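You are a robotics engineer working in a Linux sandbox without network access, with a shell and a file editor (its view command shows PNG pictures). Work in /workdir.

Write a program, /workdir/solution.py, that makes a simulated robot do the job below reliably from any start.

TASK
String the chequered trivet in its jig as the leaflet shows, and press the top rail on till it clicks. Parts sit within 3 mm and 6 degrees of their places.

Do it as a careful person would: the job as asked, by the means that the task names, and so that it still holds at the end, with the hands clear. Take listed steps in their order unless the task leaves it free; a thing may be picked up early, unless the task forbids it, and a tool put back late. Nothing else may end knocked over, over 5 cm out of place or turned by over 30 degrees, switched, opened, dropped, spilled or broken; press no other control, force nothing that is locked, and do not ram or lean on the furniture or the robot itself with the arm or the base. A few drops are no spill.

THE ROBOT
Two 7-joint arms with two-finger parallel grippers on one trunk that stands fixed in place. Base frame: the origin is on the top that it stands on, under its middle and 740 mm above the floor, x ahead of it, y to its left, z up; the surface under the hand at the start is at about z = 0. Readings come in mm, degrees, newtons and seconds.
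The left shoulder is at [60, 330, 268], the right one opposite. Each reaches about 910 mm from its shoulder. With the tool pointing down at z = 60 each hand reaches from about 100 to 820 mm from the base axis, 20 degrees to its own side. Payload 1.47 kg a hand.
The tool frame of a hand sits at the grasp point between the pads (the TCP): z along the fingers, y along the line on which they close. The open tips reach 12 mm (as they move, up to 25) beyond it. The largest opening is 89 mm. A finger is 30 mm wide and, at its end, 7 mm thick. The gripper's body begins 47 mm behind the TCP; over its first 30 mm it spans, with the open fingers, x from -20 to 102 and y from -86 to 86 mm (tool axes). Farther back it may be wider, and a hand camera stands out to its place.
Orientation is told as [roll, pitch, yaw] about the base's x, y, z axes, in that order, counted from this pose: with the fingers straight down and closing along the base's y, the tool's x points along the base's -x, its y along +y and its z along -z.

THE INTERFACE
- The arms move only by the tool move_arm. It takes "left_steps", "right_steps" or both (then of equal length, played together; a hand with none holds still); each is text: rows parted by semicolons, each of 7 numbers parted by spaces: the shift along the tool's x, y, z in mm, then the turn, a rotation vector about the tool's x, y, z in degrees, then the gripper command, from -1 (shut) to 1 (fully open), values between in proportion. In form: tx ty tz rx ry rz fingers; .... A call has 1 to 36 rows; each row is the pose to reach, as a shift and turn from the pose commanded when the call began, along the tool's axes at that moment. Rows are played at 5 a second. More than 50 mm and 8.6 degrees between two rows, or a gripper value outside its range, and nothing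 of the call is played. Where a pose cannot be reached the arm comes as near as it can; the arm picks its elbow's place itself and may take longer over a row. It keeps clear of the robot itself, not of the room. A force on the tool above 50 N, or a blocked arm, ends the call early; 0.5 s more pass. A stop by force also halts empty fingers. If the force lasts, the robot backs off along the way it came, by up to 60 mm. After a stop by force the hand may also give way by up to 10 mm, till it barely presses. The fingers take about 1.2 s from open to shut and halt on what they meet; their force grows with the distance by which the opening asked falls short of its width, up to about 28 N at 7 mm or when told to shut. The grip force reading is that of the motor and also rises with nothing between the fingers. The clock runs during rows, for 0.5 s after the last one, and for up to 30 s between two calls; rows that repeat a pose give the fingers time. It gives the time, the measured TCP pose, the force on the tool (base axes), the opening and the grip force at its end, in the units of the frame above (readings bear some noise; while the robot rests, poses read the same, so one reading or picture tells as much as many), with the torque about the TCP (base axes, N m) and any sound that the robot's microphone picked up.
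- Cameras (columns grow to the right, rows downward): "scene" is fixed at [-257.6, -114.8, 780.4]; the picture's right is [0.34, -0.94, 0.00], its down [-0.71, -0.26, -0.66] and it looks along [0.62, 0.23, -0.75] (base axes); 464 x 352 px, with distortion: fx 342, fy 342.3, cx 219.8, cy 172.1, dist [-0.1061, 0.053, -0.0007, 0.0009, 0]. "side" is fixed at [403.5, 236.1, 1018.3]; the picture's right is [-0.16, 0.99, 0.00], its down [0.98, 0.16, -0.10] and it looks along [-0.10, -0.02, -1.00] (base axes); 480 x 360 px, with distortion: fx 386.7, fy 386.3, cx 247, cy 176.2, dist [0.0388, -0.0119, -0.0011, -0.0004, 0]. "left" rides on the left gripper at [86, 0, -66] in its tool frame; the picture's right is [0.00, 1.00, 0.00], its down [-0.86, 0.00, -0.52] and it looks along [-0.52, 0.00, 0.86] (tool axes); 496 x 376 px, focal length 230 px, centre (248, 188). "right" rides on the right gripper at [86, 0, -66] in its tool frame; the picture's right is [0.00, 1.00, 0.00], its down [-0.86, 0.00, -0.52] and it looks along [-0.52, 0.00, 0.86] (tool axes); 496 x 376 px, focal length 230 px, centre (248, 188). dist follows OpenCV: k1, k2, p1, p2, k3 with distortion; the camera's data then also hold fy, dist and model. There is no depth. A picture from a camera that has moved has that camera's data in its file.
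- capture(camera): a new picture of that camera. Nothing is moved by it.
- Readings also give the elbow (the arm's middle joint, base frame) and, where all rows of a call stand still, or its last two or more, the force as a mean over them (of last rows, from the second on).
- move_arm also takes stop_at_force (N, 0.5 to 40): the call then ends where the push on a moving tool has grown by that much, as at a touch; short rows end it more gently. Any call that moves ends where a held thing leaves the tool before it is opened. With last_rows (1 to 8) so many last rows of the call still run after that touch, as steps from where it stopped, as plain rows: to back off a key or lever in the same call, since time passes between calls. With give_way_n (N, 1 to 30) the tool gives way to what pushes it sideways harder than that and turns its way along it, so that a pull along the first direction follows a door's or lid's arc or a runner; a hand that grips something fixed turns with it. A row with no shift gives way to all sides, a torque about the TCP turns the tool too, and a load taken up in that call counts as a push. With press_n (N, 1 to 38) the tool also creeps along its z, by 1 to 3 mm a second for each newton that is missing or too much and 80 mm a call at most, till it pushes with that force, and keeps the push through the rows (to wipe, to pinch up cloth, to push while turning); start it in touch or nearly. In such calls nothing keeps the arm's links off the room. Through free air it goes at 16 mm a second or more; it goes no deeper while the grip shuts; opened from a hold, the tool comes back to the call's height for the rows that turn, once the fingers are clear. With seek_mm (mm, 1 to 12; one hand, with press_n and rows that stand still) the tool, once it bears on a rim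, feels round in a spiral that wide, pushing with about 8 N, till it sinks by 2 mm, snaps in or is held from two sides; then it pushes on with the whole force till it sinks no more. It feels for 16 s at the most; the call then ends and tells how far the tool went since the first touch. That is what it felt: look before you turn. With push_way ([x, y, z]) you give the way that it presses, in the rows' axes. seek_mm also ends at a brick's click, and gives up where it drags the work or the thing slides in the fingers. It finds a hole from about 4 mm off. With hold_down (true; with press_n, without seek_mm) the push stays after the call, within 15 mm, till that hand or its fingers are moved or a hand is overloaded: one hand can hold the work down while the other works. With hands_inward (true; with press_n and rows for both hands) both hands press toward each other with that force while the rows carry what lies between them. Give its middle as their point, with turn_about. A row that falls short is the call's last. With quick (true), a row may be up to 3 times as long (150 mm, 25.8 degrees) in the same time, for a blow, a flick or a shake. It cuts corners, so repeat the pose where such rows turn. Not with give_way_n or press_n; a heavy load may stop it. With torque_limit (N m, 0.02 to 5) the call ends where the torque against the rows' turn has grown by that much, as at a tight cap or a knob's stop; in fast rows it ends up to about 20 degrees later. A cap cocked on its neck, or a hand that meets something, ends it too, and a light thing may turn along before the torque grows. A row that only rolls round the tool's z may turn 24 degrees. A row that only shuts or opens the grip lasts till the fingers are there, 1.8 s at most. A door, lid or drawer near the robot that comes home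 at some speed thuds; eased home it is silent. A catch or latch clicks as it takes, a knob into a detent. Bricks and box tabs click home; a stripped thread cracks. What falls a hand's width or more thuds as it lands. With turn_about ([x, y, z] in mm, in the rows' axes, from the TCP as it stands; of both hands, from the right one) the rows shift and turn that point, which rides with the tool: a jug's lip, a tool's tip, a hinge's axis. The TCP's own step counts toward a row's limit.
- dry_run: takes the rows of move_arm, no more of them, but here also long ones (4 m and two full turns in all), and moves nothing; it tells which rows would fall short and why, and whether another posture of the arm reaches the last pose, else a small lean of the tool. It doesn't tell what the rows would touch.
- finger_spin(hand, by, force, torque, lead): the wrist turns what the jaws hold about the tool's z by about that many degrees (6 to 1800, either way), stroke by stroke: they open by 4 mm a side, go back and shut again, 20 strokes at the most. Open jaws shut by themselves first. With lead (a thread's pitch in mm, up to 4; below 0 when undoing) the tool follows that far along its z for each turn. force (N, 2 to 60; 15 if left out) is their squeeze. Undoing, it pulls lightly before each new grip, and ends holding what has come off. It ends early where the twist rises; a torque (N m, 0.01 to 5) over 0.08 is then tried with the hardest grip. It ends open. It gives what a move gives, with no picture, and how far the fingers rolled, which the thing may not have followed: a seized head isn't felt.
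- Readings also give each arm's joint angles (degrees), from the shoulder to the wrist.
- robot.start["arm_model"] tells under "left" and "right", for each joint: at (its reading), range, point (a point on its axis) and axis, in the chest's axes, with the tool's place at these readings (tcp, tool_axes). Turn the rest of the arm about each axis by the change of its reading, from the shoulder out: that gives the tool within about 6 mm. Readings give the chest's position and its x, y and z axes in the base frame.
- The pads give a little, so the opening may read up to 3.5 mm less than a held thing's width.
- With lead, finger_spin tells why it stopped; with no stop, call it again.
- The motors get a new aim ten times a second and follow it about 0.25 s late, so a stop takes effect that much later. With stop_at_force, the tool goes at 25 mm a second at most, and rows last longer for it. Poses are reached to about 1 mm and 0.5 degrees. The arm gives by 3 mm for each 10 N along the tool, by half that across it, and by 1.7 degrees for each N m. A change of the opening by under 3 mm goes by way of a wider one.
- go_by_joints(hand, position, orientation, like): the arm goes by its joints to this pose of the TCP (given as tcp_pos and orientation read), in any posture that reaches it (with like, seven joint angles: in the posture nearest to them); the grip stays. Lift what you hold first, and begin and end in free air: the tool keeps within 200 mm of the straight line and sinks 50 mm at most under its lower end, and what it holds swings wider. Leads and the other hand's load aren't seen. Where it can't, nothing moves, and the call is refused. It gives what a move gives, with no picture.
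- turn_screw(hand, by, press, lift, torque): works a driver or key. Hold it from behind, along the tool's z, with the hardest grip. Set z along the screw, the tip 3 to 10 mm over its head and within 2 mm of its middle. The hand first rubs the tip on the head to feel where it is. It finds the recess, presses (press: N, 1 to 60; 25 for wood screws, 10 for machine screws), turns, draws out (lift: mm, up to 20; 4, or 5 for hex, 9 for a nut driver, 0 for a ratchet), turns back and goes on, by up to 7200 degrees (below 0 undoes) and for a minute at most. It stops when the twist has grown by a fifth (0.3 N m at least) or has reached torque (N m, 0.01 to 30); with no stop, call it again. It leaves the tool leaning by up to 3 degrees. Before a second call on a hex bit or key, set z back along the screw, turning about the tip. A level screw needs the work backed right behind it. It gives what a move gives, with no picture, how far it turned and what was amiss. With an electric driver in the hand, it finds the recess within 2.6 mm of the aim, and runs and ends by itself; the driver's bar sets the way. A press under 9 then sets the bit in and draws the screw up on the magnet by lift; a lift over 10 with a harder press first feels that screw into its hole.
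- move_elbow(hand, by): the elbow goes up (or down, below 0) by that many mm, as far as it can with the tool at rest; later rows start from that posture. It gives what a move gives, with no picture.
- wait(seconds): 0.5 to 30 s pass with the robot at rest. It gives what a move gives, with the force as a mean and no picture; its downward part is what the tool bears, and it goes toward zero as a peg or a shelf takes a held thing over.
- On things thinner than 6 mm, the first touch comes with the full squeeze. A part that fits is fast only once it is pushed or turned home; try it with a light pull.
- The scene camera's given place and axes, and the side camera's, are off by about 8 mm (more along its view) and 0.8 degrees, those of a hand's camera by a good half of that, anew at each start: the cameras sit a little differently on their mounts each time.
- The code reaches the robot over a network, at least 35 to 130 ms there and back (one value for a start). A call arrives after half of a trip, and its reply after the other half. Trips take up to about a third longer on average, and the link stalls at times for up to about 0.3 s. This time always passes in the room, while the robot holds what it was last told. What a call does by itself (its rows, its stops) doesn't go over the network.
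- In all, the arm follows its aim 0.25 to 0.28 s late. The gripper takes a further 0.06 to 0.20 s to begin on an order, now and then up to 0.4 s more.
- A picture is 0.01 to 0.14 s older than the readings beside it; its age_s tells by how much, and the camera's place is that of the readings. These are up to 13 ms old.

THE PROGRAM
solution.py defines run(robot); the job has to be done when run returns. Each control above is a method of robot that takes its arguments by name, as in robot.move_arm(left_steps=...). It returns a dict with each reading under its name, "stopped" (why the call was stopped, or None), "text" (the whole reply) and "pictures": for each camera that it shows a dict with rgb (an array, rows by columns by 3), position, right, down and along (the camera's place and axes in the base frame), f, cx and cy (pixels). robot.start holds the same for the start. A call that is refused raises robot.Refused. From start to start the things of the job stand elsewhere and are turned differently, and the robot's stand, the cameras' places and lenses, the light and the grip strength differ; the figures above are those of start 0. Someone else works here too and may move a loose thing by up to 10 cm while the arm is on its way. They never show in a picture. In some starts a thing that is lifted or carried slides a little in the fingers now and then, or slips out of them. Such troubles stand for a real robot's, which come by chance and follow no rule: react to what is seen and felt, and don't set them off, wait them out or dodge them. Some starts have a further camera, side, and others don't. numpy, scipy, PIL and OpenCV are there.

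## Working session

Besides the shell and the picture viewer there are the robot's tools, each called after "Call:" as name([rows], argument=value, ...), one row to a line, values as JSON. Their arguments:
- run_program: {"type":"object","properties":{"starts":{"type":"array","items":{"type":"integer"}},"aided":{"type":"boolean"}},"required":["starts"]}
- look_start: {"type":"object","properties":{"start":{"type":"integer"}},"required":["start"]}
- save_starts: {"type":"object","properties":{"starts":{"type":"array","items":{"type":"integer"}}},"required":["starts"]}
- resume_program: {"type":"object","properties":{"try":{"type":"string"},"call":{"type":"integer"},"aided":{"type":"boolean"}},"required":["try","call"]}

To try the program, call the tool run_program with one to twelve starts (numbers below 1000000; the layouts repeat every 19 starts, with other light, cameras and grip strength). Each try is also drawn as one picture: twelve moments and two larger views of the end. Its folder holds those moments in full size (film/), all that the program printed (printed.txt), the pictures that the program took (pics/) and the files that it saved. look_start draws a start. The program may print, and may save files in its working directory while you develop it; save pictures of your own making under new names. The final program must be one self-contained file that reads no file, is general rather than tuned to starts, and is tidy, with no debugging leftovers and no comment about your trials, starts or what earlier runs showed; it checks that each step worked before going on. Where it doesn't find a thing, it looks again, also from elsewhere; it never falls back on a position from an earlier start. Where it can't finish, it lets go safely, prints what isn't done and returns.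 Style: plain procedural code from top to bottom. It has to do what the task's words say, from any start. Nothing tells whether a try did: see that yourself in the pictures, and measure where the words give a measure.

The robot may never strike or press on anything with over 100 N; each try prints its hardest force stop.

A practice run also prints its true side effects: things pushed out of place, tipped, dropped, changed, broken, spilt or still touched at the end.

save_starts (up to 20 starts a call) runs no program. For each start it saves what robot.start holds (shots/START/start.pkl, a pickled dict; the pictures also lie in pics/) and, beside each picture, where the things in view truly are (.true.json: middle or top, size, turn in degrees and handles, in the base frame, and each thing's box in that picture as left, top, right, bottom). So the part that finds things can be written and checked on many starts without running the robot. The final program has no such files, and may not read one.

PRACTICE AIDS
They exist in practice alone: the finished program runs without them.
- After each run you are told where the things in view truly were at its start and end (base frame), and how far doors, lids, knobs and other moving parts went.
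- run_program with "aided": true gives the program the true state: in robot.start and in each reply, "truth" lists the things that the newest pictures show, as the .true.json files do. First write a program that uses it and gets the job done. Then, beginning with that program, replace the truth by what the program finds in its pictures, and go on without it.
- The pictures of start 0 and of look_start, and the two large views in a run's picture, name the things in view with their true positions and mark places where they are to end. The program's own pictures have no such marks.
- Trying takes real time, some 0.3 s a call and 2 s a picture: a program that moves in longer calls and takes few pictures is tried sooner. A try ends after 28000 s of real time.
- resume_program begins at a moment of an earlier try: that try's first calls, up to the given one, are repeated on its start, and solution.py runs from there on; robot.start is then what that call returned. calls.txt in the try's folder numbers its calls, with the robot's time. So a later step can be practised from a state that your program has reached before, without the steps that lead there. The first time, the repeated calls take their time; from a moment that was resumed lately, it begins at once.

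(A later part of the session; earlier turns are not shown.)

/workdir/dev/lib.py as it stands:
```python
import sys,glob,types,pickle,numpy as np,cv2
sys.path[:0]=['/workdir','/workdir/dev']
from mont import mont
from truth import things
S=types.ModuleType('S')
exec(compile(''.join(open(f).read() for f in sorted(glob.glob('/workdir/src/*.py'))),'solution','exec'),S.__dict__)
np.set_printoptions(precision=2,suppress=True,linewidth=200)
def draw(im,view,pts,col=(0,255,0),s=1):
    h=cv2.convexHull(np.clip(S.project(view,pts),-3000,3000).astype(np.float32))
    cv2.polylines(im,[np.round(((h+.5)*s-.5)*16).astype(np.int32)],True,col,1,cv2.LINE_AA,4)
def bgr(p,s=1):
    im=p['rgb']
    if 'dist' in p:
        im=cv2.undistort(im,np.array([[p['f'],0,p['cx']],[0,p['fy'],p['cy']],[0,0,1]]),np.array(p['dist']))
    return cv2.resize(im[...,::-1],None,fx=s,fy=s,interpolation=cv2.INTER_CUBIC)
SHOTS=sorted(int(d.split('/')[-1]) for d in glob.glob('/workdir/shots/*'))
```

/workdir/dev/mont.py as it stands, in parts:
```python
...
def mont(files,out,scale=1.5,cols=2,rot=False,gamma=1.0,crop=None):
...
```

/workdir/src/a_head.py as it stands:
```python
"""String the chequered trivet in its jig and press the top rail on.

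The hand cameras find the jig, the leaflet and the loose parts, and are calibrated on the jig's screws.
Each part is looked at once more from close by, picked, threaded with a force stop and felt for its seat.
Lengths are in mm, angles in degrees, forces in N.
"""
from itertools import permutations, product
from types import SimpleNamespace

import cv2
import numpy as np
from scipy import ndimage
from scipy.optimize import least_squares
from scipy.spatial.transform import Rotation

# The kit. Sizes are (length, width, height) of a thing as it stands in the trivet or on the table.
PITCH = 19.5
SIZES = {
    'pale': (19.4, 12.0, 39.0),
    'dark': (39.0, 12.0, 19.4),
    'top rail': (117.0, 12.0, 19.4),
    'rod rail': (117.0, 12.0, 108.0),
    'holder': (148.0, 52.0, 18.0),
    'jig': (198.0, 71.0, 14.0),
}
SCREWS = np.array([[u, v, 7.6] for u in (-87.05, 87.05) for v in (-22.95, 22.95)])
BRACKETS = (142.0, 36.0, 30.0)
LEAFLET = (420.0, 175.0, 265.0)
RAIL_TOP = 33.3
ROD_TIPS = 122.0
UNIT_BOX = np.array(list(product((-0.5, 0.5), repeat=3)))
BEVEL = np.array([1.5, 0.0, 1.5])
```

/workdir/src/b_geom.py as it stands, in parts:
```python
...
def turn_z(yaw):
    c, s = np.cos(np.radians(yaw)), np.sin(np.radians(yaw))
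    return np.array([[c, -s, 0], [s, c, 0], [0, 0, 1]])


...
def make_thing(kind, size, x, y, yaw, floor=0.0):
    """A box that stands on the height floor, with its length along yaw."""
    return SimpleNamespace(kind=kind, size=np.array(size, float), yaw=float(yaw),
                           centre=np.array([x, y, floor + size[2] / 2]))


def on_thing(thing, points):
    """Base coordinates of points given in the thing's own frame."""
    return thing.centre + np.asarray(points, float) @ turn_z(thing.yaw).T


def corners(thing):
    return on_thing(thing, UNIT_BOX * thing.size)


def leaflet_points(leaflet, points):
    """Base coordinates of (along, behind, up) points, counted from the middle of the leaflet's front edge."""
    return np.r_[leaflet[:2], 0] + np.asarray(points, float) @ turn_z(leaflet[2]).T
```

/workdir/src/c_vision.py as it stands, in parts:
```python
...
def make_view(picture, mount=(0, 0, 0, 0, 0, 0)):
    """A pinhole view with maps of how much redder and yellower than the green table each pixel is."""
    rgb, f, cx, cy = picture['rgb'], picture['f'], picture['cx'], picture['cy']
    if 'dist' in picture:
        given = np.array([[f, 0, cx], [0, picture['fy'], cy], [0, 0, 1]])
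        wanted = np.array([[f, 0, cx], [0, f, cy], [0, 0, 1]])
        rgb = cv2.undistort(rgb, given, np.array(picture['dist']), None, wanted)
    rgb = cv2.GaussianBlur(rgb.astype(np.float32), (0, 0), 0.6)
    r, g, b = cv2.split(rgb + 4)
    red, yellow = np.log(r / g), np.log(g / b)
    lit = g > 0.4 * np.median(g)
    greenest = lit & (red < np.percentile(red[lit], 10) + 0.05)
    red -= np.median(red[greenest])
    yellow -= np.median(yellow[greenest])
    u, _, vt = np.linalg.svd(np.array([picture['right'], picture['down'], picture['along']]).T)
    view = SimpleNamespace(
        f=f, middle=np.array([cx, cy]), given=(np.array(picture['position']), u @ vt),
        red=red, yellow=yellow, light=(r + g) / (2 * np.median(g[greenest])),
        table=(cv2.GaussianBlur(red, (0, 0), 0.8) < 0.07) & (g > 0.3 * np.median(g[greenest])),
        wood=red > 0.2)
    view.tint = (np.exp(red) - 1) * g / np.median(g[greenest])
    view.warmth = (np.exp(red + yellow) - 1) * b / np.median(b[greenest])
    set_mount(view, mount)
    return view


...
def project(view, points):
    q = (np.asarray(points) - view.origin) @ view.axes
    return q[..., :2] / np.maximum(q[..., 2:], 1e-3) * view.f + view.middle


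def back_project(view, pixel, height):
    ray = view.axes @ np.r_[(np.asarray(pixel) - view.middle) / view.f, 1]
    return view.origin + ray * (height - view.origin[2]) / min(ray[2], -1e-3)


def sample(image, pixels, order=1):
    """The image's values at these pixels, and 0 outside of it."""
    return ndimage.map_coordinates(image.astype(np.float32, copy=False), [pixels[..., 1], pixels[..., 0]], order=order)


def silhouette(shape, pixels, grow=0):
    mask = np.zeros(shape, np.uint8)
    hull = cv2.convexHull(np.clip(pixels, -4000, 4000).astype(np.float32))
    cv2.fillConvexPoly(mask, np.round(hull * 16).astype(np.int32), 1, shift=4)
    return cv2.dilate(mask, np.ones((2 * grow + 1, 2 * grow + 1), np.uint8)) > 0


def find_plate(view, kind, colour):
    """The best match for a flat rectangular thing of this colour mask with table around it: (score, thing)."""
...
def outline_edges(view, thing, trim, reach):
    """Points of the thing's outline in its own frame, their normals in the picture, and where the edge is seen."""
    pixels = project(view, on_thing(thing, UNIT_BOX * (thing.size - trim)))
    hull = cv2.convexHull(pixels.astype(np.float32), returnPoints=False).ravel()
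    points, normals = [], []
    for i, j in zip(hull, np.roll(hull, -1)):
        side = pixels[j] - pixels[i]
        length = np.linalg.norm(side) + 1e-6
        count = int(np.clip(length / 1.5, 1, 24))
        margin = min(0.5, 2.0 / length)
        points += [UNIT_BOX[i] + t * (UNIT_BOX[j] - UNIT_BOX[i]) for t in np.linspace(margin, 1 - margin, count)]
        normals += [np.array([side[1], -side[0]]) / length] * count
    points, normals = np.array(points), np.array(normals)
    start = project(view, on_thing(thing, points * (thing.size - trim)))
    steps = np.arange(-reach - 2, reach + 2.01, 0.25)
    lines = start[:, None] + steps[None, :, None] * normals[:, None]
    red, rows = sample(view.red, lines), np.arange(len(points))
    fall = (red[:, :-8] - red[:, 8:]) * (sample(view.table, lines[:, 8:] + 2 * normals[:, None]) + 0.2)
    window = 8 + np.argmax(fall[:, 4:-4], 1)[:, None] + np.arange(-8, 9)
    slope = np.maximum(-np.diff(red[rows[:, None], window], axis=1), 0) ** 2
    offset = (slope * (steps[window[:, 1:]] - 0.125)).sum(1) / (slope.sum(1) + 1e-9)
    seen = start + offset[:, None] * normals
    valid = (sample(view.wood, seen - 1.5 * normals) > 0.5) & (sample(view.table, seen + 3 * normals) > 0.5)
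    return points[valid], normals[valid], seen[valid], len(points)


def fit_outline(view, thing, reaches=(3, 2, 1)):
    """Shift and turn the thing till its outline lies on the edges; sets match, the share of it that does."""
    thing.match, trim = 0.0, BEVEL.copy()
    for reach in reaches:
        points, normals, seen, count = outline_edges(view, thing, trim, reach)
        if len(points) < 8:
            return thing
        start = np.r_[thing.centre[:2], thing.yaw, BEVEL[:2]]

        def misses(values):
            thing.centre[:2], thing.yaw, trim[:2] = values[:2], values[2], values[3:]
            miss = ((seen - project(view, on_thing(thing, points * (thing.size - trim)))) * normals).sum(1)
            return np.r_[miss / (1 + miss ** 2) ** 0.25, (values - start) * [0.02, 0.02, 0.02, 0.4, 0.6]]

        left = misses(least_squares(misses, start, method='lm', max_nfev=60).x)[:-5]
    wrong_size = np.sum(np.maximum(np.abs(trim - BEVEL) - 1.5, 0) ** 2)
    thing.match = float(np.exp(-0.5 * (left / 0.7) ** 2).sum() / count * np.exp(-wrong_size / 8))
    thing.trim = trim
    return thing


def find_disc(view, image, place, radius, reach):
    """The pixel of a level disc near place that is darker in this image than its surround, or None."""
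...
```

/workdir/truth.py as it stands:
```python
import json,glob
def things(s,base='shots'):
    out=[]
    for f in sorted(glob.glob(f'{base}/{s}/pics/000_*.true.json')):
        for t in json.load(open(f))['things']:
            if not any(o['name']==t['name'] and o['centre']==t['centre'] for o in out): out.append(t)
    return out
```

View /workdir/v/a.png

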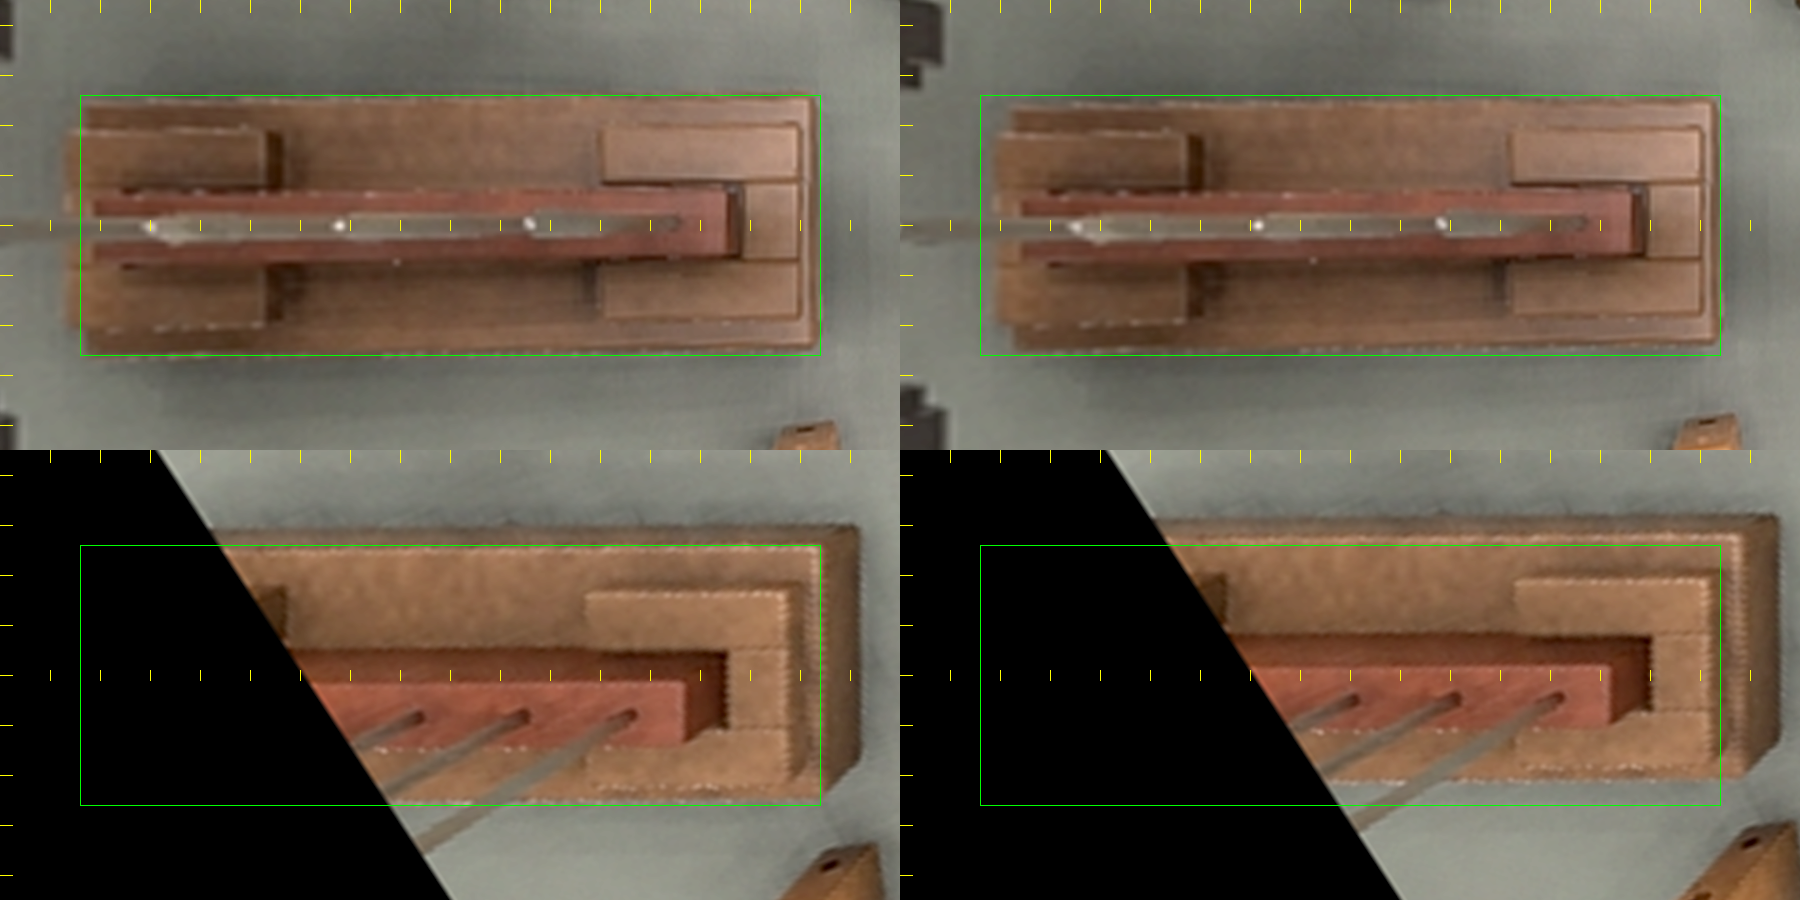

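```bash
cd /workdir && grep -h -i -B1 -A3 "short\|reach" runs/00[23]_start17/printed.txt | cut -c1-420 | head -30; grep -n "dry_run" runs/00[23]_start17/solution.py | cut -c1-250
```

```text
dict_keys(['stopped', 'text', 'taken', 'truth', 'pictures'])
{'stopped': None, 'text': 'left hand would fall short: row 2, 3 (row 2: joint 2, 7 at its end (1 is at the shoulder); short by 52.0 mm and 88.0 degrees; another posture of the arm reaches the last pose)', 'left hand would fall short': 'row 2, 3 (row 2: joint 2, 7 at its end (1 is at the shoulder); short by 52.0 mm and 88.0 degrees; another posture of the arm reaches the last pose)', 'truth': [{'name': 'rod rail', 'ce
leaf1 left cmd [440 150 250] [0, -25, 0] -> [439.3, 149.6, 249.9] [0.0, -25.1, 0.0] F [0.5, -0.6, 0.0] gap 88.8 0.1 t 2.8 None [] real 1.9
leaf1 cap None real 1.0
leaf2 left cmd [440   0 250] [0, -25, 0] -> [440.6, -0.6, 248.2] [0.0, -25.2, -0.1] F [0.1, 0.3, -0.1] gap 88.8 0.1 t 5.0 None [] real 2.1
36:    r=robot.dry_run(left_steps='0 0 100 0 0 0 1; 0 0 200 0 0 170 1; 500 0 200 0 0 170 1');print(r)
```

```bash
cd /workdir && cat > dev/t4.py <<'E'
from lib import *
ims=[]
for s in [17,74,93,112,131,150,169,188]:
    L=pickle.load(open(f'runs/009_start{s}/log.pkl','rb'))
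    V=[(t,c,p) for t,r in L if t=='v0' for c,p in r['pictures'].items()]
    for t,c,p in V:
        v=S.make_view(p);im=np.zeros(p['rgb'].shape,np.uint8)+128
        im[v.table]=(0,110,0);im[v.wood]=(30,30,160);im[v.wood&(v.yellow>.22)]=(0,200,255);ims.append(im)
mont(ims,'v/a.png',.9,4)
E
python dev/t4.py
```

```text
(no output)
```

View /workdir/v/a.png

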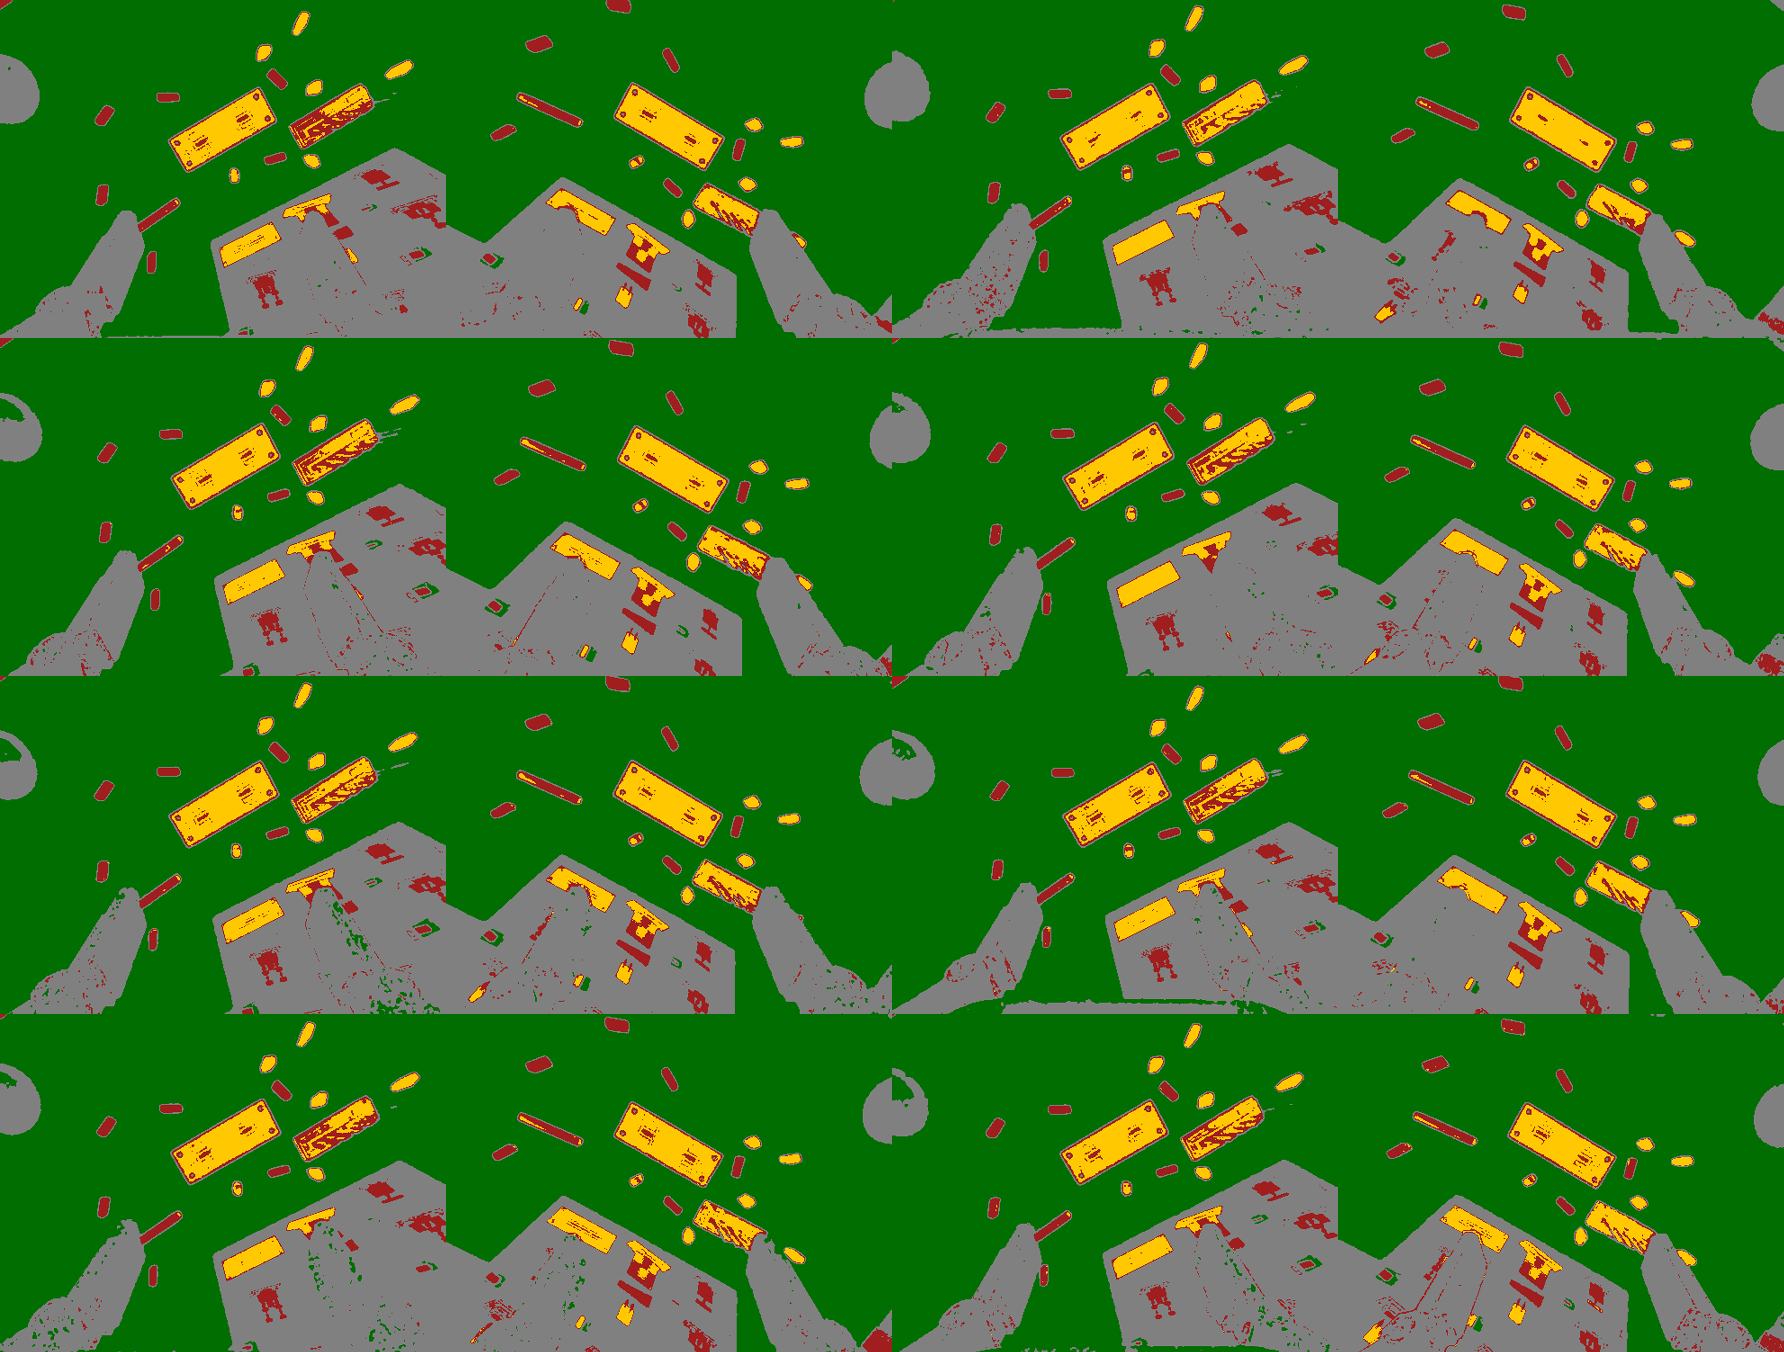

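```bash
cd /workdir && python - <<'E'
s=open('src/c_vision.py').read()
s=s.replace('''    pixels = project(view, on_thing(thing, UNIT_BOX * (thing.size - trim)))
    hull''','''    shape = HOLDER_SHAPE if thing.kind == 'holder' else UNIT_BOX
    pixels = project(view, on_thing(thing, shape * (thing.size - trim)))
    hull''').replace("[UNIT_BOX[i] + t * (UNIT_BOX[j] - UNIT_BOX[i]) for","[shape[i] + t * (shape[j] - shape[i]) for")
s=s.replace("    view.tint = (np.exp(red) - 1) * g / np.median(g[greenest])\n","")
s=s.replace("    thing.trim = trim\n","")
s+='''

def find_leaflet(jig, views):
    """The middle and direction of the leaflet's front edge; the leaflet stands behind the jig."""
    width, depth, height = LEAFLET
    front = [(u, 0, 0) for u in np.linspace(-0.48, 0.48, 12) * width]
    sides = [(u * width, t * depth, t * height) for u in (-0.5, 0.5) for t in (0.04, 0.1, 0.16, 0.22)]
    edge = np.array(front + sides)
    inward = np.array([(0, 0.55, 0.83)] * len(front) + [(-np.sign(u), 0, 0) for u, _, _ in sides])
    outward = np.array([(0, -1, 0)] * len(front) + [(np.sign(u), 0, 0) for u, _, _ in sides])
    facing = jig.yaw + (180 if (turn_z(jig.yaw).T @ jig.centre)[1] < 0 else 0)
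    best = np.r_[jig.centre[:2] + turn_z(facing)[:2, 1] * 220, facing]
    for margin, spans, steps in ((12, (300, 150, 12), (12, 10, 4)), (4, (15, 12, 4), (3, 2, 0.5))):
        shifts = np.array(list(product(*[np.arange(-s, s + 0.01, d) for s, d in zip(spans, steps)])))
        guesses = best + shifts @ turn_z(best[2]).T
        axes = Rotation.from_euler('z', guesses[:, 2:], degrees=True).as_matrix()
        points = np.einsum('nij,skj->snki', axes, [edge + margin * outward, edge + margin * inward])
        points[..., :2] += guesses[:, None, :2]
        scores = []
        for view in views:
            outside, inside = project(view, points)
            scores.append(sample(view.table, outside, 0) * sample(~view.table & ~view.wood, inside, 0))
        score = np.max(scores, 0).mean(1) + np.mean(scores, 0).mean(1)
        best = guesses[score > score.max() - 0.01].mean(0)
    return best, np.max(scores, 0).mean(1).max()


def match_shape(view, mask, corner, thing):
    """Set the thing where its silhouette covers most of a cut-out of a mask; returns the pixels gained."""
    best, start = (-np.inf,), thing.centre.copy()
    for thing.yaw in range(0, 180, 10 if thing.size[0] < 60 else 4):
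        pixels = project(view, on_thing(thing, UNIT_BOX * (thing.size - BEVEL)))
        low = np.floor(pixels.min(0))
        template = silhouette(tuple(np.ceil(pixels.max(0) - low + 1).astype(int)[::-1]), pixels - low)
        gain = cv2.filter2D(mask * 2 - 1, -1, template.astype(np.float32), anchor=(0, 0),
                            borderType=cv2.BORDER_REPLICATE)
        row, column = np.unravel_index(np.argmax(gain), gain.shape)
        if gain[row, column] > best[0]:
            best = (gain[row, column], thing.yaw, corner + [column, row] - low)
    thing.yaw = float(best[1])
    thing.centre = back_project(view, project(view, start) + best[2], start[2])
    return best[0]


def best_part(view, blob, floor=0.0):
    """The block or rail, lying on any of its faces, that explains most of this blob, or None."""
    rows, columns = np.nonzero(blob)
    middle = np.array([columns.mean(), rows.mean()])
    place = back_project(view, middle, floor + 10)
    area = blob.sum() * (np.dot(place - view.origin, view.axes[:, 2]) / view.f) ** 2
    if not 120 < area < 9000:
        return None
    corner = np.maximum([columns.min() - 6, rows.min() - 6], 0)
    mask = blob[corner[1]:rows.max() + 7, corner[0]:columns.max() + 7].astype(np.float32)
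    guesses = []
    for kind in ('dark', 'top rail'):
        for size in permutations(SIZES[kind]):
            if size[0] > size[1] and (kind == 'dark' or area > 500):
                x, y, _ = back_project(view, middle, floor + size[2] / 2)
                thing = make_thing(kind, size, x, y, 0, floor)
                guesses.append((match_shape(view, mask, corner, thing), thing))
    most, best = max(gain for gain, _ in guesses), (0, None)
    for gain, thing in guesses:
        if gain > 0.7 * most:
            fit_outline(view, thing, (2, 1))
            if thing.match * gain > best[0]:
                best = (thing.match * gain, thing)
    return best[1]


def find_parts(view, hidden, jig):
    """The loose parts that this view shows outside of the hidden pixels."""
    parts, left = [], view.wood & ~hidden
    labels, count = ndimage.label(left)
    blobs = [labels == number for number in np.flatnonzero(np.bincount(labels.ravel()) > 20) if number]
    while blobs:
        blob = blobs.pop()
        rim = ndimage.binary_dilation(blob, iterations=4) & ~ndimage.binary_dilation(blob, iterations=2)
        place = back_project(view, np.mean(np.nonzero(blob), 1)[::-1], 10)
        steepness = (view.origin - place)[2] / np.linalg.norm(view.origin - place)
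        if view.table[rim].mean() < 0.3 or steepness < 0.5 or np.linalg.norm(place - jig.centre) > KIT_RADIUS:
            continue
        part = best_part(view, blob)
        if part is None or part.match < 0.45:
            continue
        outline = project(view, corners(part))
        own = blob & silhouette(blob.shape, outline)
        if not own.any():
            continue
        part.yellow = np.median(view.yellow[own])
        part.lit = np.median(view.light[own]) / np.median(view.light[rim & view.table])
        if part.kind == 'dark' and part.yellow + 0.5 * np.log(part.lit) > 0.17:
            part.kind = 'pale'
        part.doubt = np.linalg.norm(view.origin - place) / steepness ** 2 / part.match ** 3
        parts.append(part)
        rest, count = ndimage.label(blob & ~silhouette(blob.shape, outline, 2))
        blobs += [rest == number for number in np.flatnonzero(np.bincount(rest.ravel()) > 20) if number]
    return parts


def top_holes(view, part):
    """Where the holes in the part's top face are seen, in base coordinates."""
    length, width, height = part.size
    count = round(length / PITCH) if width < 15 else 0
    places = on_thing(part, np.outer((np.arange(count) - (count - 1) / 2) * PITCH, [1, 0, 0]) + [0, 0, height / 2])
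    seen = [(find_disc(view, view.light, place, 2.2, 3), place) for place in places]
    return [(back_project(view, pixel, place[2]), place) for pixel, place in seen if pixel is not None]
'''
open('src/c_vision.py','w').write(s)
s=open('src/a_head.py').read()
s+='''HOLDER_SHAPE = np.r_[UNIT_BOX, UNIT_BOX[1::2] * [0.96, 0.71, 1.9]]
KIT_RADIUS = 620.0
'''
open('src/a_head.py','w').write(s)
E
cat > dev/t_parts.py <<'E'
from lib import *
from t_cal2 import kind
import time
REF=pickle.load(open('dev/ref.pkl','rb'))
st=[];t0=time.time();n=0;miss=0
for s in REF:
    L=pickle.load(open(f'runs/009_start{s}/log.pkl','rb'))
    jig=S.make_thing('jig',S.SIZES['jig'],330,-10,90)
    V=[(t,S.make_view(p,REF[s][c]),r,p) for t,r in L if t in('v0','v1','v2','v3','look') for c,p in r['pictures'].items()]
    lf,q=S.find_leaflet(jig,[v for t,v,r,p in V if t=='v0'])
    hs=[S.find_plate(v,'holder',v.wood&~S.silhouette(v.wood.shape,S.project(v,S.corners(jig)),2)) for t,v,r,p in V[:9]]
    print(s,'leaflet',lf,round(q,2),'holder',[(round(a,2),int(h.centre[0]),int(h.centre[1])) for a,h in hs if h])
    h=S.fit_outline(V[8][1],hs[8][1],(5,3,2));print('   ',h.centre,h.yaw,h.match)
    for vi,(t,v,r,p) in enumerate(V[::2]):
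        hid=np.zeros(v.wood.shape,bool)
        for P in (S.corners(jig),S.corners(h),S.corners(S.make_thing('',(117,12,40),*h.centre[:2],h.yaw)),S.leaflet_points(lf,[(u,w*175,w*265) for u in(-210,210) for w in(0,1)])):
            hid|=S.silhouette(hid.shape,S.project(v,P),2)
        D=S.find_parts(v,hid,jig);n+=1
        T=[x for x in r['truth'] if kind(x['name']) not in(None,'holder')]
        for d in D:
            x=min(T,key=lambda x:np.linalg.norm(x['centre'][:2]-d.centre[:2]));e=np.linalg.norm(x['centre'][:2]-d.centre[:2])
            ok=kind(x['name'])==d.kind and abs(x['foot_top_z'][1]-d.size[2])<2 and e<4
            st.append((kind(x['name']),d.yellow,np.log(d.lit),d.match,d.doubt,ok,e))
            if not ok: print('   bad',t,vi,d.kind,d.size,d.centre,round(d.match,2),round(d.doubt),'true',x['name'][6:],x['centre'],round(e,1),round(d.yellow,2),round(d.lit,2))
print((time.time()-t0)/n,len(st))
for k in('pale','dark','top rail'):
    a=np.array([x[1:] for x in st if x[0]==k and x[-1]<25],float);print(k,len(a),np.percentile(np.c_[a,a[:,0]+.5*a[:,1]],[0,5,50,95,100],axis=0))
E
python dev/t_parts.py 2>&1 | cut -c1-200 | tail -90
```

```text
17 leaflet [522.  62. 269.] 0.95 holder [(1.16, 412, 180), (0.57, 580, -148), (0.91, 408, 176), (0.37, 408, 176), (1.03, 412, 180), (1.17, 412, 180), (0.69, 408, 184), (0.92, 408, 176), (1.12, 408, 18
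    [409.9  182.91   9.  ] 91.3263763491944 0.8601279395964898
   bad v0 0 top rail [117.   12.   19.4] [ 412.34 -206.4     9.7 ] 0.68 1858 true il [414.0, -218.0, 10.0] 11.7 0.11 1.03
   bad v2 1 pale [39.  12.  19.4] [ 416.62 -256.19    9.7 ] 0.75 2210 true il [414.0, -218.0, 10.0] 38.3 0.19 1.0
   bad look 6 pale [39.  19.4 12. ] [354.77 184.98   6.  ] 0.69 4645 true pale block [347.0, 173.0, 19.0] 14.3 0.47 0.95
   bad look 6 dark [39.  19.4 12. ] [ 413.94 -180.79    6.  ] 0.77 1391 true il [414.0, -218.0, 10.0] 37.2 0.25 0.83
74 leaflet [521.    63.5  269.75] 0.9 holder [(1.18, 408, 184), (0.56, 584, -148), (0.84, 408, 180), (0.26, 408, 176), (1.04, 408, 180), (1.18, 408, 180), (0.85, 404, 184), (1.05, 408, 176), (1.12, 40
    [409.49 182.91   9.  ] 92.00749452990271 0.8481314264598929
   bad v2 1 pale [39.  12.  19.4] [ 419.1  -254.86    9.7 ] 0.71 2651 true il [414.0, -218.0, 10.0] 37.2 0.18 1.1
   bad look 4 dark [19.4 12.  39. ] [429.45  64.58  19.5 ] 0.62 1039 true dark block [428.0, 54.0, 10.0] 10.7 -0.04 1.19
   bad look 6 pale [39.  19.4 12. ] [474.53 123.72   6.  ] 0.45 18778 true pale block [465.0, 112.0, 19.0] 15.1 0.43 0.74
   bad look 6 dark [39.  12.  19.4] [ 414.48 -206.11    9.7 ] 0.46 6878 true il [414.0, -218.0, 10.0] 11.9 0.27 0.75
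   bad look 8 top rail [117.   19.4  12. ] [ 419.25 -220.89    6.  ] 0.81 1586 true il [416.0, -220.0, 10.0] 3.4 0.26 0.64
93 leaflet [522.   62.  269.5] 1.0 holder [(1.18, 408, 184), (0.57, 576, -144), (0.83, 408, 176), (0.31, 408, 176), (1.1, 408, 180), (1.16, 408, 180), (0.82, 404, 184), (0.94, 408, 176), (1.08, 408, 1
    [410.02 182.09   9.  ] 91.63873995808446 0.7917609141510287
   bad v2 1 pale [39.  12.  19.4] [ 418.84 -256.47    9.7 ] 0.72 2607 true il [414.0, -218.0, 10.0] 38.8 0.19 1.03
   bad look 6 pale [39.  19.4 12. ] [353.02 185.52   6.  ] 0.66 5371 true pale block [347.0, 173.0, 19.0] 13.9 0.48 0.9
   bad look 6 dark [39.  12.  19.4] [473.75 117.89   9.7 ] 0.51 13181 true pale block [465.0, 112.0, 19.0] 10.5 0.38 0.61
   bad look 6 dark [39.  19.4 12. ] [ 416.05 -195.07    6.  ] 0.59 3182 true il [414.0, -218.0, 10.0] 23.0 0.28 0.78
112 leaflet [522.    62.   269.75] 0.9 holder [(1.17, 408, 184), (0.56, 572, -140), (0.79, 408, 176), (0.25, 408, 176), (0.96, 408, 180), (1.16, 408, 184), (0.85, 408, 184), (0.94, 408, 180), (1.12, 4
    [410.13 182.78   9.  ] 91.97520656730897 0.86655669547674
   bad v0 0 dark [39.  12.  19.4] [ 410.98 -182.09    9.7 ] 0.87 849 true il [414.0, -218.0, 10.0] 36.0 0.11 0.93
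   bad v0 0 dark [39.  12.  19.4] [ 415.07 -219.68    9.7 ] 0.71 1653 true il [414.0, -218.0, 10.0] 2.0 0.07 1.05
   bad v2 1 pale [39.  12.  19.4] [ 419.45 -252.77    9.7 ] 0.53 5880 true il [414.0, -218.0, 10.0] 35.2 0.2 1.02
   bad v2 3 pale [39.  12.  19.4] [ 413.43 -201.1     9.7 ] 0.61 2636 true il [414.0, -218.0, 10.0] 16.9 0.19 1.05
   bad look 6 dark [39.  12.  19.4] [478.43 120.33   9.7 ] 0.47 16094 true pale block [465.0, 112.0, 19.0] 15.8 0.2 0.41
   bad look 6 dark [39.  19.4 12. ] [ 417.64 -198.24    6.  ] 0.52 4549 true il [414.0, -218.0, 10.0] 20.1 0.28 0.7
   bad look 8 top rail [117.   19.4  12. ] [ 421.94 -220.64    6.  ] 0.83 1490 true il [417.0, -219.0, 10.0] 5.2 0.26 0.6
131 leaflet [523.   63.5 269.5] 0.95 holder [(1.17, 408, 184), (0.56, 584, -148), (0.85, 408, 176), (0.3, 408, 176), (1.1, 408, 180), (1.16, 408, 180), (0.72, 408, 180), (0.96, 408, 176), (1.11, 408, 
    [410.04 182.91   9.  ] 91.72227926490581 0.8481648102464585
   bad v2 1 pale [39.  12.  19.4] [ 419.11 -256.04    9.7 ] 0.75 2180 true il [414.0, -218.0, 10.0] 38.4 0.21 0.98
   bad look 6 dark [39.  12.  19.4] [477.75 119.03   9.7 ] 0.46 17697 true pale block [465.0, 112.0, 19.0] 14.6 0.35 0.59
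   bad look 6 dark [39.  19.4 12. ] [ 416.77 -194.92    6.  ] 0.58 3283 true il [414.0, -218.0, 10.0] 23.2 0.28 0.79
150 leaflet [524.95  64.57 269.38] 0.85 holder [(1.17, 408, 184), (0.57, 584, -148), (0.88, 408, 180), (0.4, 408, 176), (1.02, 408, 180), (1.17, 408, 184), (0.76, 404, 184), (0.92, 408, 180), (1.11, 4
    [410.27 182.29   9.  ] 92.02153588132009 0.8688209669569568
   bad v0 0 dark [39.  12.  19.4] [ 414.41 -200.43    9.7 ] 0.75 1327 true il [414.0, -218.0, 10.0] 17.6 0.11 1.0
   bad v0 0 dark [19.4 12.  39. ] [ 414.81 -218.03   19.5 ] 0.65 2299 true il [414.0, -218.0, 10.0] 0.8 0.06 0.99
   bad v2 1 pale [39.  12.  19.4] [ 420.75 -253.32    9.7 ] 0.64 3470 true il [414.0, -218.0, 10.0] 36.0 0.2 0.99
   bad look 6 pale [39.  19.4 12. ] [352.29 187.87   6.  ] 0.7 4438 true pale block [347.0, 173.0, 19.0] 15.8 0.49 0.92
   bad look 6 dark [39.  19.4 12. ] [ 417.03 -193.45    6.  ] 0.54 4100 true il [414.0, -218.0, 10.0] 24.7 0.28 0.73
169 leaflet [523.    63.5  269.75] 0.9 holder [(1.17, 408, 184), (0.56, 580, -144), (0.82, 408, 176), (0.28, 408, 176), (1.04, 408, 180), (1.17, 408, 180), (0.89, 404, 184), (0.94, 408, 176), (1.11, 4
    [409.97 182.41   9.  ] 92.02353818182225 0.8764095380531539
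   bad v0 0 top rail [117.   12.   19.4] [ 414.42 -206.34    9.7 ] 0.66 1966 true il [414.0, -218.0, 10.0] 11.7 0.09 1.03
   bad v2 1 pale [39.  12.  19.4] [ 420.65 -256.36    9.7 ] 0.5 7478 true il [414.0, -218.0, 10.0] 38.9 0.17 1.09
   bad look 6 dark [39.  19.4 12. ] [ 417.38 -192.41    6.  ] 0.6 3085 true il [414.0, -218.0, 10.0] 25.8 0.27 0.71
188 leaflet [523.    60.5  268.75] 1.0 holder [(1.19, 412, 180), (0.56, 572, -144), (0.93, 412, 176), (0.33, 412, 176), (1.1, 412, 176), (1.18, 412, 180), (0.85, 408, 184), (1.02, 412, 176), (1.14, 41
    [410.65 182.51   9.  ] 91.1824719808432 0.8609152974437935
   bad v0 0 dark [39.  12.  19.4] [ 495.05 -282.34    9.7 ] 0.55 4798 true dark block [497.0, -278.0, 10.0] 4.8 0.06 0.65
   bad v0 0 dark [39.  12.  19.4] [ 408.48 -182.88    9.7 ] 0.88 845 true il [414.0, -218.0, 10.0] 35.6 0.14 0.91
   bad v0 0 dark [39.  12.  19.4] [ 412.65 -226.78    9.7 ] 0.71 1710 true il [414.0, -218.0, 10.0] 8.9 0.07 0.98
   bad v0 0 dark [39.  12.  19.4] [ 317.23 -287.87    9.7 ] 0.84 1183 true dark block [321.0, -284.0, 10.0] 5.4 0.0 0.75
   bad v2 1 pale [39.  12.  19.4] [ 414.89 -245.51    9.7 ] 0.62 3696 true il [414.0, -218.0, 10.0] 27.5 0.18 0.98
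   bad v0 2 dark [39.  12.  19.4] [ 495.99 -282.24    9.7 ] 0.62 3558 true dark block [497.0, -278.0, 10.0] 4.4 0.06 0.59
   bad look 6 pale [39.  19.4 12. ] [355.9  184.68   6.  ] 0.69 4717 true pale block [347.0, 173.0, 19.0] 14.7 0.52 0.89
   bad look 6 pale [39.  12.  19.4] [478.89 115.29   9.7 ] 0.46 18134 true pale block [465.0, 112.0, 19.0] 14.3 0.43 0.6
   bad look 6 dark [39.  19.4 12. ] [ 415.74 -204.34    6.  ] 0.59 3246 true il [414.0, -218.0, 10.0] 13.8 0.31 0.74
1.152136614918709 575
pale 291 [[    0.2     -0.9      0.45   298.82     0.       0.1     -0.25]
 [    0.25    -0.16     0.69   331.02     1.       0.35     0.35]
 [    0.4      0.11     0.93   628.93     1.       1.25     0.44]
 [    0.48     0.38     0.97  3914.27     1.       2.84     0.57]
 [    0.53     0.45     0.99 18777.75     1.      15.8      0.65]]
dark 232 [[   -0.05    -1.06     0.45   246.34     0.       0.05    -0.45]
 [   -0.03    -0.87     0.5    344.55     1.       0.28    -0.35]
 [    0.02    -0.36     0.81   872.07     1.       1.16    -0.16]
 [    0.08    -0.09     0.98  7501.89     1.       3.36    -0.06]
 [    0.12     0.18     0.99 16309.2      1.      10.68     0.05]]
top rail 40 [[   0.06   -0.51    0.46  646.28    0.      0.51    0.  ]
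 [   0.07   -0.49    0.54  661.37    0.      0.8     0.01]
 [   0.17   -0.02    0.87 1180.81    1.      2.11    0.12]
 [   0.28    0.08    0.98 4122.84    1.     23.03    0.23]
 [   0.31    0.11    0.98 6878.2     1.     24.74    0.23]]
```

```bash
cd /workdir && python - <<'E'
import re,numpy as np
np.set_printoptions(precision=2,suppress=True,linewidth=200)
rows=[]
for l in open('runs/010_start17/out.txt'):
    m=re.match(r'(\w*) (left|right) cmd \[(.*?)\] \[.*?\] -> \[(.*?)\] \[(.*?)\].* t ([\d.]+) (None|stop)',l)
    if m: rows.append((m[1],m[2],np.array(m[3].split(),float),np.array(eval(m[4])),m[7],float(m[6])))
from collections import defaultdict
D=defaultdict(list)
for a,b in zip(rows,rows[1:]):
    if a[1]==b[1]: D[b[0] if not(b[0]=='settle' and a[0]=='settle') else 'resettle'].append(np.r_[(a[3]-a[2])[:2],(b[3]-b[2]),b[5]-a[5]])
for k,v in D.items():
    v=np.array(v)
    if len(v)>5: print(k,len(v),'mean',v[:,2:5].mean(0),'sd',v[:,2:5].std(0),'diff sd',(v[:,2:4]-v[:,:2]).std(0),'corr',round(np.corrcoef(v[:,:2].ravel(),v[:,2:4].ravel())[0,1],2),'dt',v[:,5].mean().round(1))
for r in rows[60:100]: print(r[0],r[2],r[3]-r[2],r[4],r[5])
E
```

```text
settle 33 mean [ 0.67 -0.4   0.11] sd [0.94 1.01 0.85] diff sd [0.96 0.76] corr 0.6 dt 1.0
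resettle 84 mean [ 0.69 -0.39  0.07] sd [0.9  1.02 0.91] diff sd [0.15 0.14] corr 0.99 dt 0.8
down 14 mean [ 0.26 -0.22  0.14] sd [0.58 0.85 0.66] diff sd [1.05 0.72] corr 0.57 dt 1.3
grip 14 mean [ 0.3  -0.19  0.14] sd [0.51 0.78 0.62] diff sd [0.3  0.27] corr 0.93 dt 1.3
lift 28 mean [ 0.09 -0.11  0.04] sd [0.65 0.95 0.81] diff sd [0.6  0.91] corr 0.49 dt 1.3
carry 14 mean [ 0.3  -0.37 -0.23] sd [0.51 0.85 0.72] diff sd [0.73 1.05] corr 0.39 dt 2.0
 14 mean [0.96 0.22 0.05] sd [0.54 0.52 1.  ] diff sd [1.08 0.84] corr 0.46 dt 1.1
over 13 mean [ 0.18 -0.04 -0.43] sd [1.08 0.67 1.03] diff sd [1.34 0.88] corr 0.22 dt 2.0
enter 18 mean [ 0.57 -0.29  2.17] sd [0.45 0.6  4.19] diff sd [0.67 0.73] corr 0.69 dt 1.3
lower 13 mean [ 0.56 -0.05 -0.16] sd [0.43 0.84 0.95] diff sd [0.54 0.62] corr 0.65 dt 2.3
open 12 mean [ 0.52 -0.19 -0.18] sd [0.44 0.85 0.73] diff sd [0.18 0.29] corr 0.95 dt 1.1
above 12 mean [ 0.48 -0.14 -0.27] sd [0.4  1.09 0.6 ] diff sd [0.46 0.9 ] corr 0.63 dt 0.8
narrow 12 mean [ 0.42 -0.1  -0.31] sd [0.46 1.12 0.69] diff sd [0.42 0.27] corr 0.92 dt 1.2
feel 12 mean [0.64 0.2  3.53] sd [0.71 0.97 3.5 ] diff sd [0.7  0.58] corr 0.73 dt 1.5
up 12 mean [ 0.25 -0.09  0.3 ] sd [0.75 0.97 0.5 ] diff sd [0.96 0.83] corr 0.48 dt 1.3
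press 6 mean [2.57 1.03 8.83] sd [1.09 0.5  0.11] diff sd [1.23 0.75] corr 0.27 dt 2.1
settle [330.   22.2 169. ] [-0.5 -0.7  0.6] None 71.5
settle [330.   22.2 169. ] [-0.6 -1.  -0.4] None 72.3
settle [330.   22.2 169. ] [-0.7 -0.9 -0.4] None 73.1
settle [330.   22.2 169. ] [-0.7 -0.9 -0.4] None 73.8
enter [330.   22.2 156. ] [0.8 0.1 8.7] stop 75.2
settle [330.   21.6 169. ] [ 0.1 -0.4 -0.5] None 76.0
enter [330.   21.6 156. ] [-0.3 -0.1 -0.5] None 77.3
lower [330.   19.6  99. ] [ 1.1 -0.7 -0.6] None 80.3
open [330.   19.6  99. ] [ 1.2 -1.4 -0.2] None 81.8
above [330.   19.6 107. ] [ 0.7 -1.2 -0.8] None 82.5
narrow [330.   19.6 107. ] [ 0.7 -1.1 -0.9] None 83.7
feel [330.   19.6  93. ] [ 0.7 -0.5  3.5] stop 85.2
up [330.   19.6 185. ] [ 0.6 -1.6 -0.1] None 86.6
over [237.9 199.8 175. ] [-0.7 -0.6 -1.7] None 88.5
settle [237.9 199.8  87. ] [-0.1 -1.1 -0.5] None 89.7
settle [237.9 199.8  87. ] [ 0.  -1.3 -0.3] None 90.5
settle [237.9 199.8  87. ] [ 0.1 -1.3 -0.2] None 91.2
settle [237.9 199.8  87. ] [ 0.1 -1.3 -0.3] None 92.0
down [237.9 199.8  42. ] [-0.2 -1.5  0.3] None 93.2
grip [237.9 199.8  42. ] [-0.2 -1.5  0.3] None 94.5
lift [237.9 199.8  50. ] [-0.5 -1.1  1. ] None 95.3
lift [237.9 199.8 185. ] [-0.6 -0.9 -0.6] None 97.0
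carry [330.  -58.4 185. ] [ 0.2 -0.6 -0.4] None 99.2
settle [327.4 -58.4 169. ] [ 0.8 -0.6  0.7] None 99.9
settle [327.4 -58.4 169. ] [ 0.  -0.6  0.5] None 100.7
settle [327.4 -58.4 169. ] [ 0.  -0.6  0.5] None 101.4
settle [327.4 -58.4 169. ] [ 0.  -0.6  0.5] None 102.2
enter [327.4 -58.4 156. ] [ 0.1 -1.5 -0.2] None 103.6
lower [330.  -58.4  79. ] [ 0.  -0.2 -1.2] None 107.3
open [330.  -58.4  79. ] [ 0.4 -0.3 -0.8] None 108.3
above [330.  -58.4 107. ] [ 0.3 -2.3 -1. ] None 109.2
narrow [330.  -58.4 107. ] [ 0.3 -2.2 -1.3] None 110.4
feel [330.  -58.4  93. ] [ 0.4 -1.4  3.4] stop 112.0
up [330.  -58.4 185. ] [-0.4 -0.5 -0.4] None 113.3
over [346.7 173.5 175. ] [-0.9  0.1  1.7] None 115.5
settle [346.7 173.5  87. ] [-0.1  0.2  1. ] None 116.7
down [346.7 173.5  42. ] [-0.1 -0.5  1.6] None 117.8
grip [346.7 173.5  42. ] [-0.2 -0.4  1.5] None 119.2
lift [346.7 173.5  50. ] [-0.7 -0.2  1.1] None 120.0
lift [346.7 173.5 185. ] [-0.3 -0.7  2. ] None 121.7
```

```bash
cd /workdir && cat > dev/t5.py <<'E'
from lib import *
ims=[]
for s,c in [(0,'side'),(9,'side'),(17,'scene'),(5,'scene'),(3,'side'),(2,'scene')]:
    p=pickle.load(open(f'shots/{s}/start.pkl','rb'))['pictures'][c];v=S.make_view(p);im=bgr(p,3)
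    draw(im,v,S.corners(S.make_thing('',(150,90,75),0,0,0)),s=3);draw(im,v,S.corners(S.make_thing('',(50,50,400),0,0,0)),(0,255,255),s=3)
    for z in(0,75):
        u=(S.project(v,[0,0,z])*3).astype(int);cv2.circle(im,tuple(map(int,u)),3,(0,0,255),-1)
    im=cv2.copyMakeBorder(im,250,250,250,250,0);ims.append(im[u[1]+30:u[1]+470,u[0]+30:u[0]+470])
mont(ims,'v/a.png',1,3,gamma=.7)
E
python dev/t5.py
```

```text
(no output)
```

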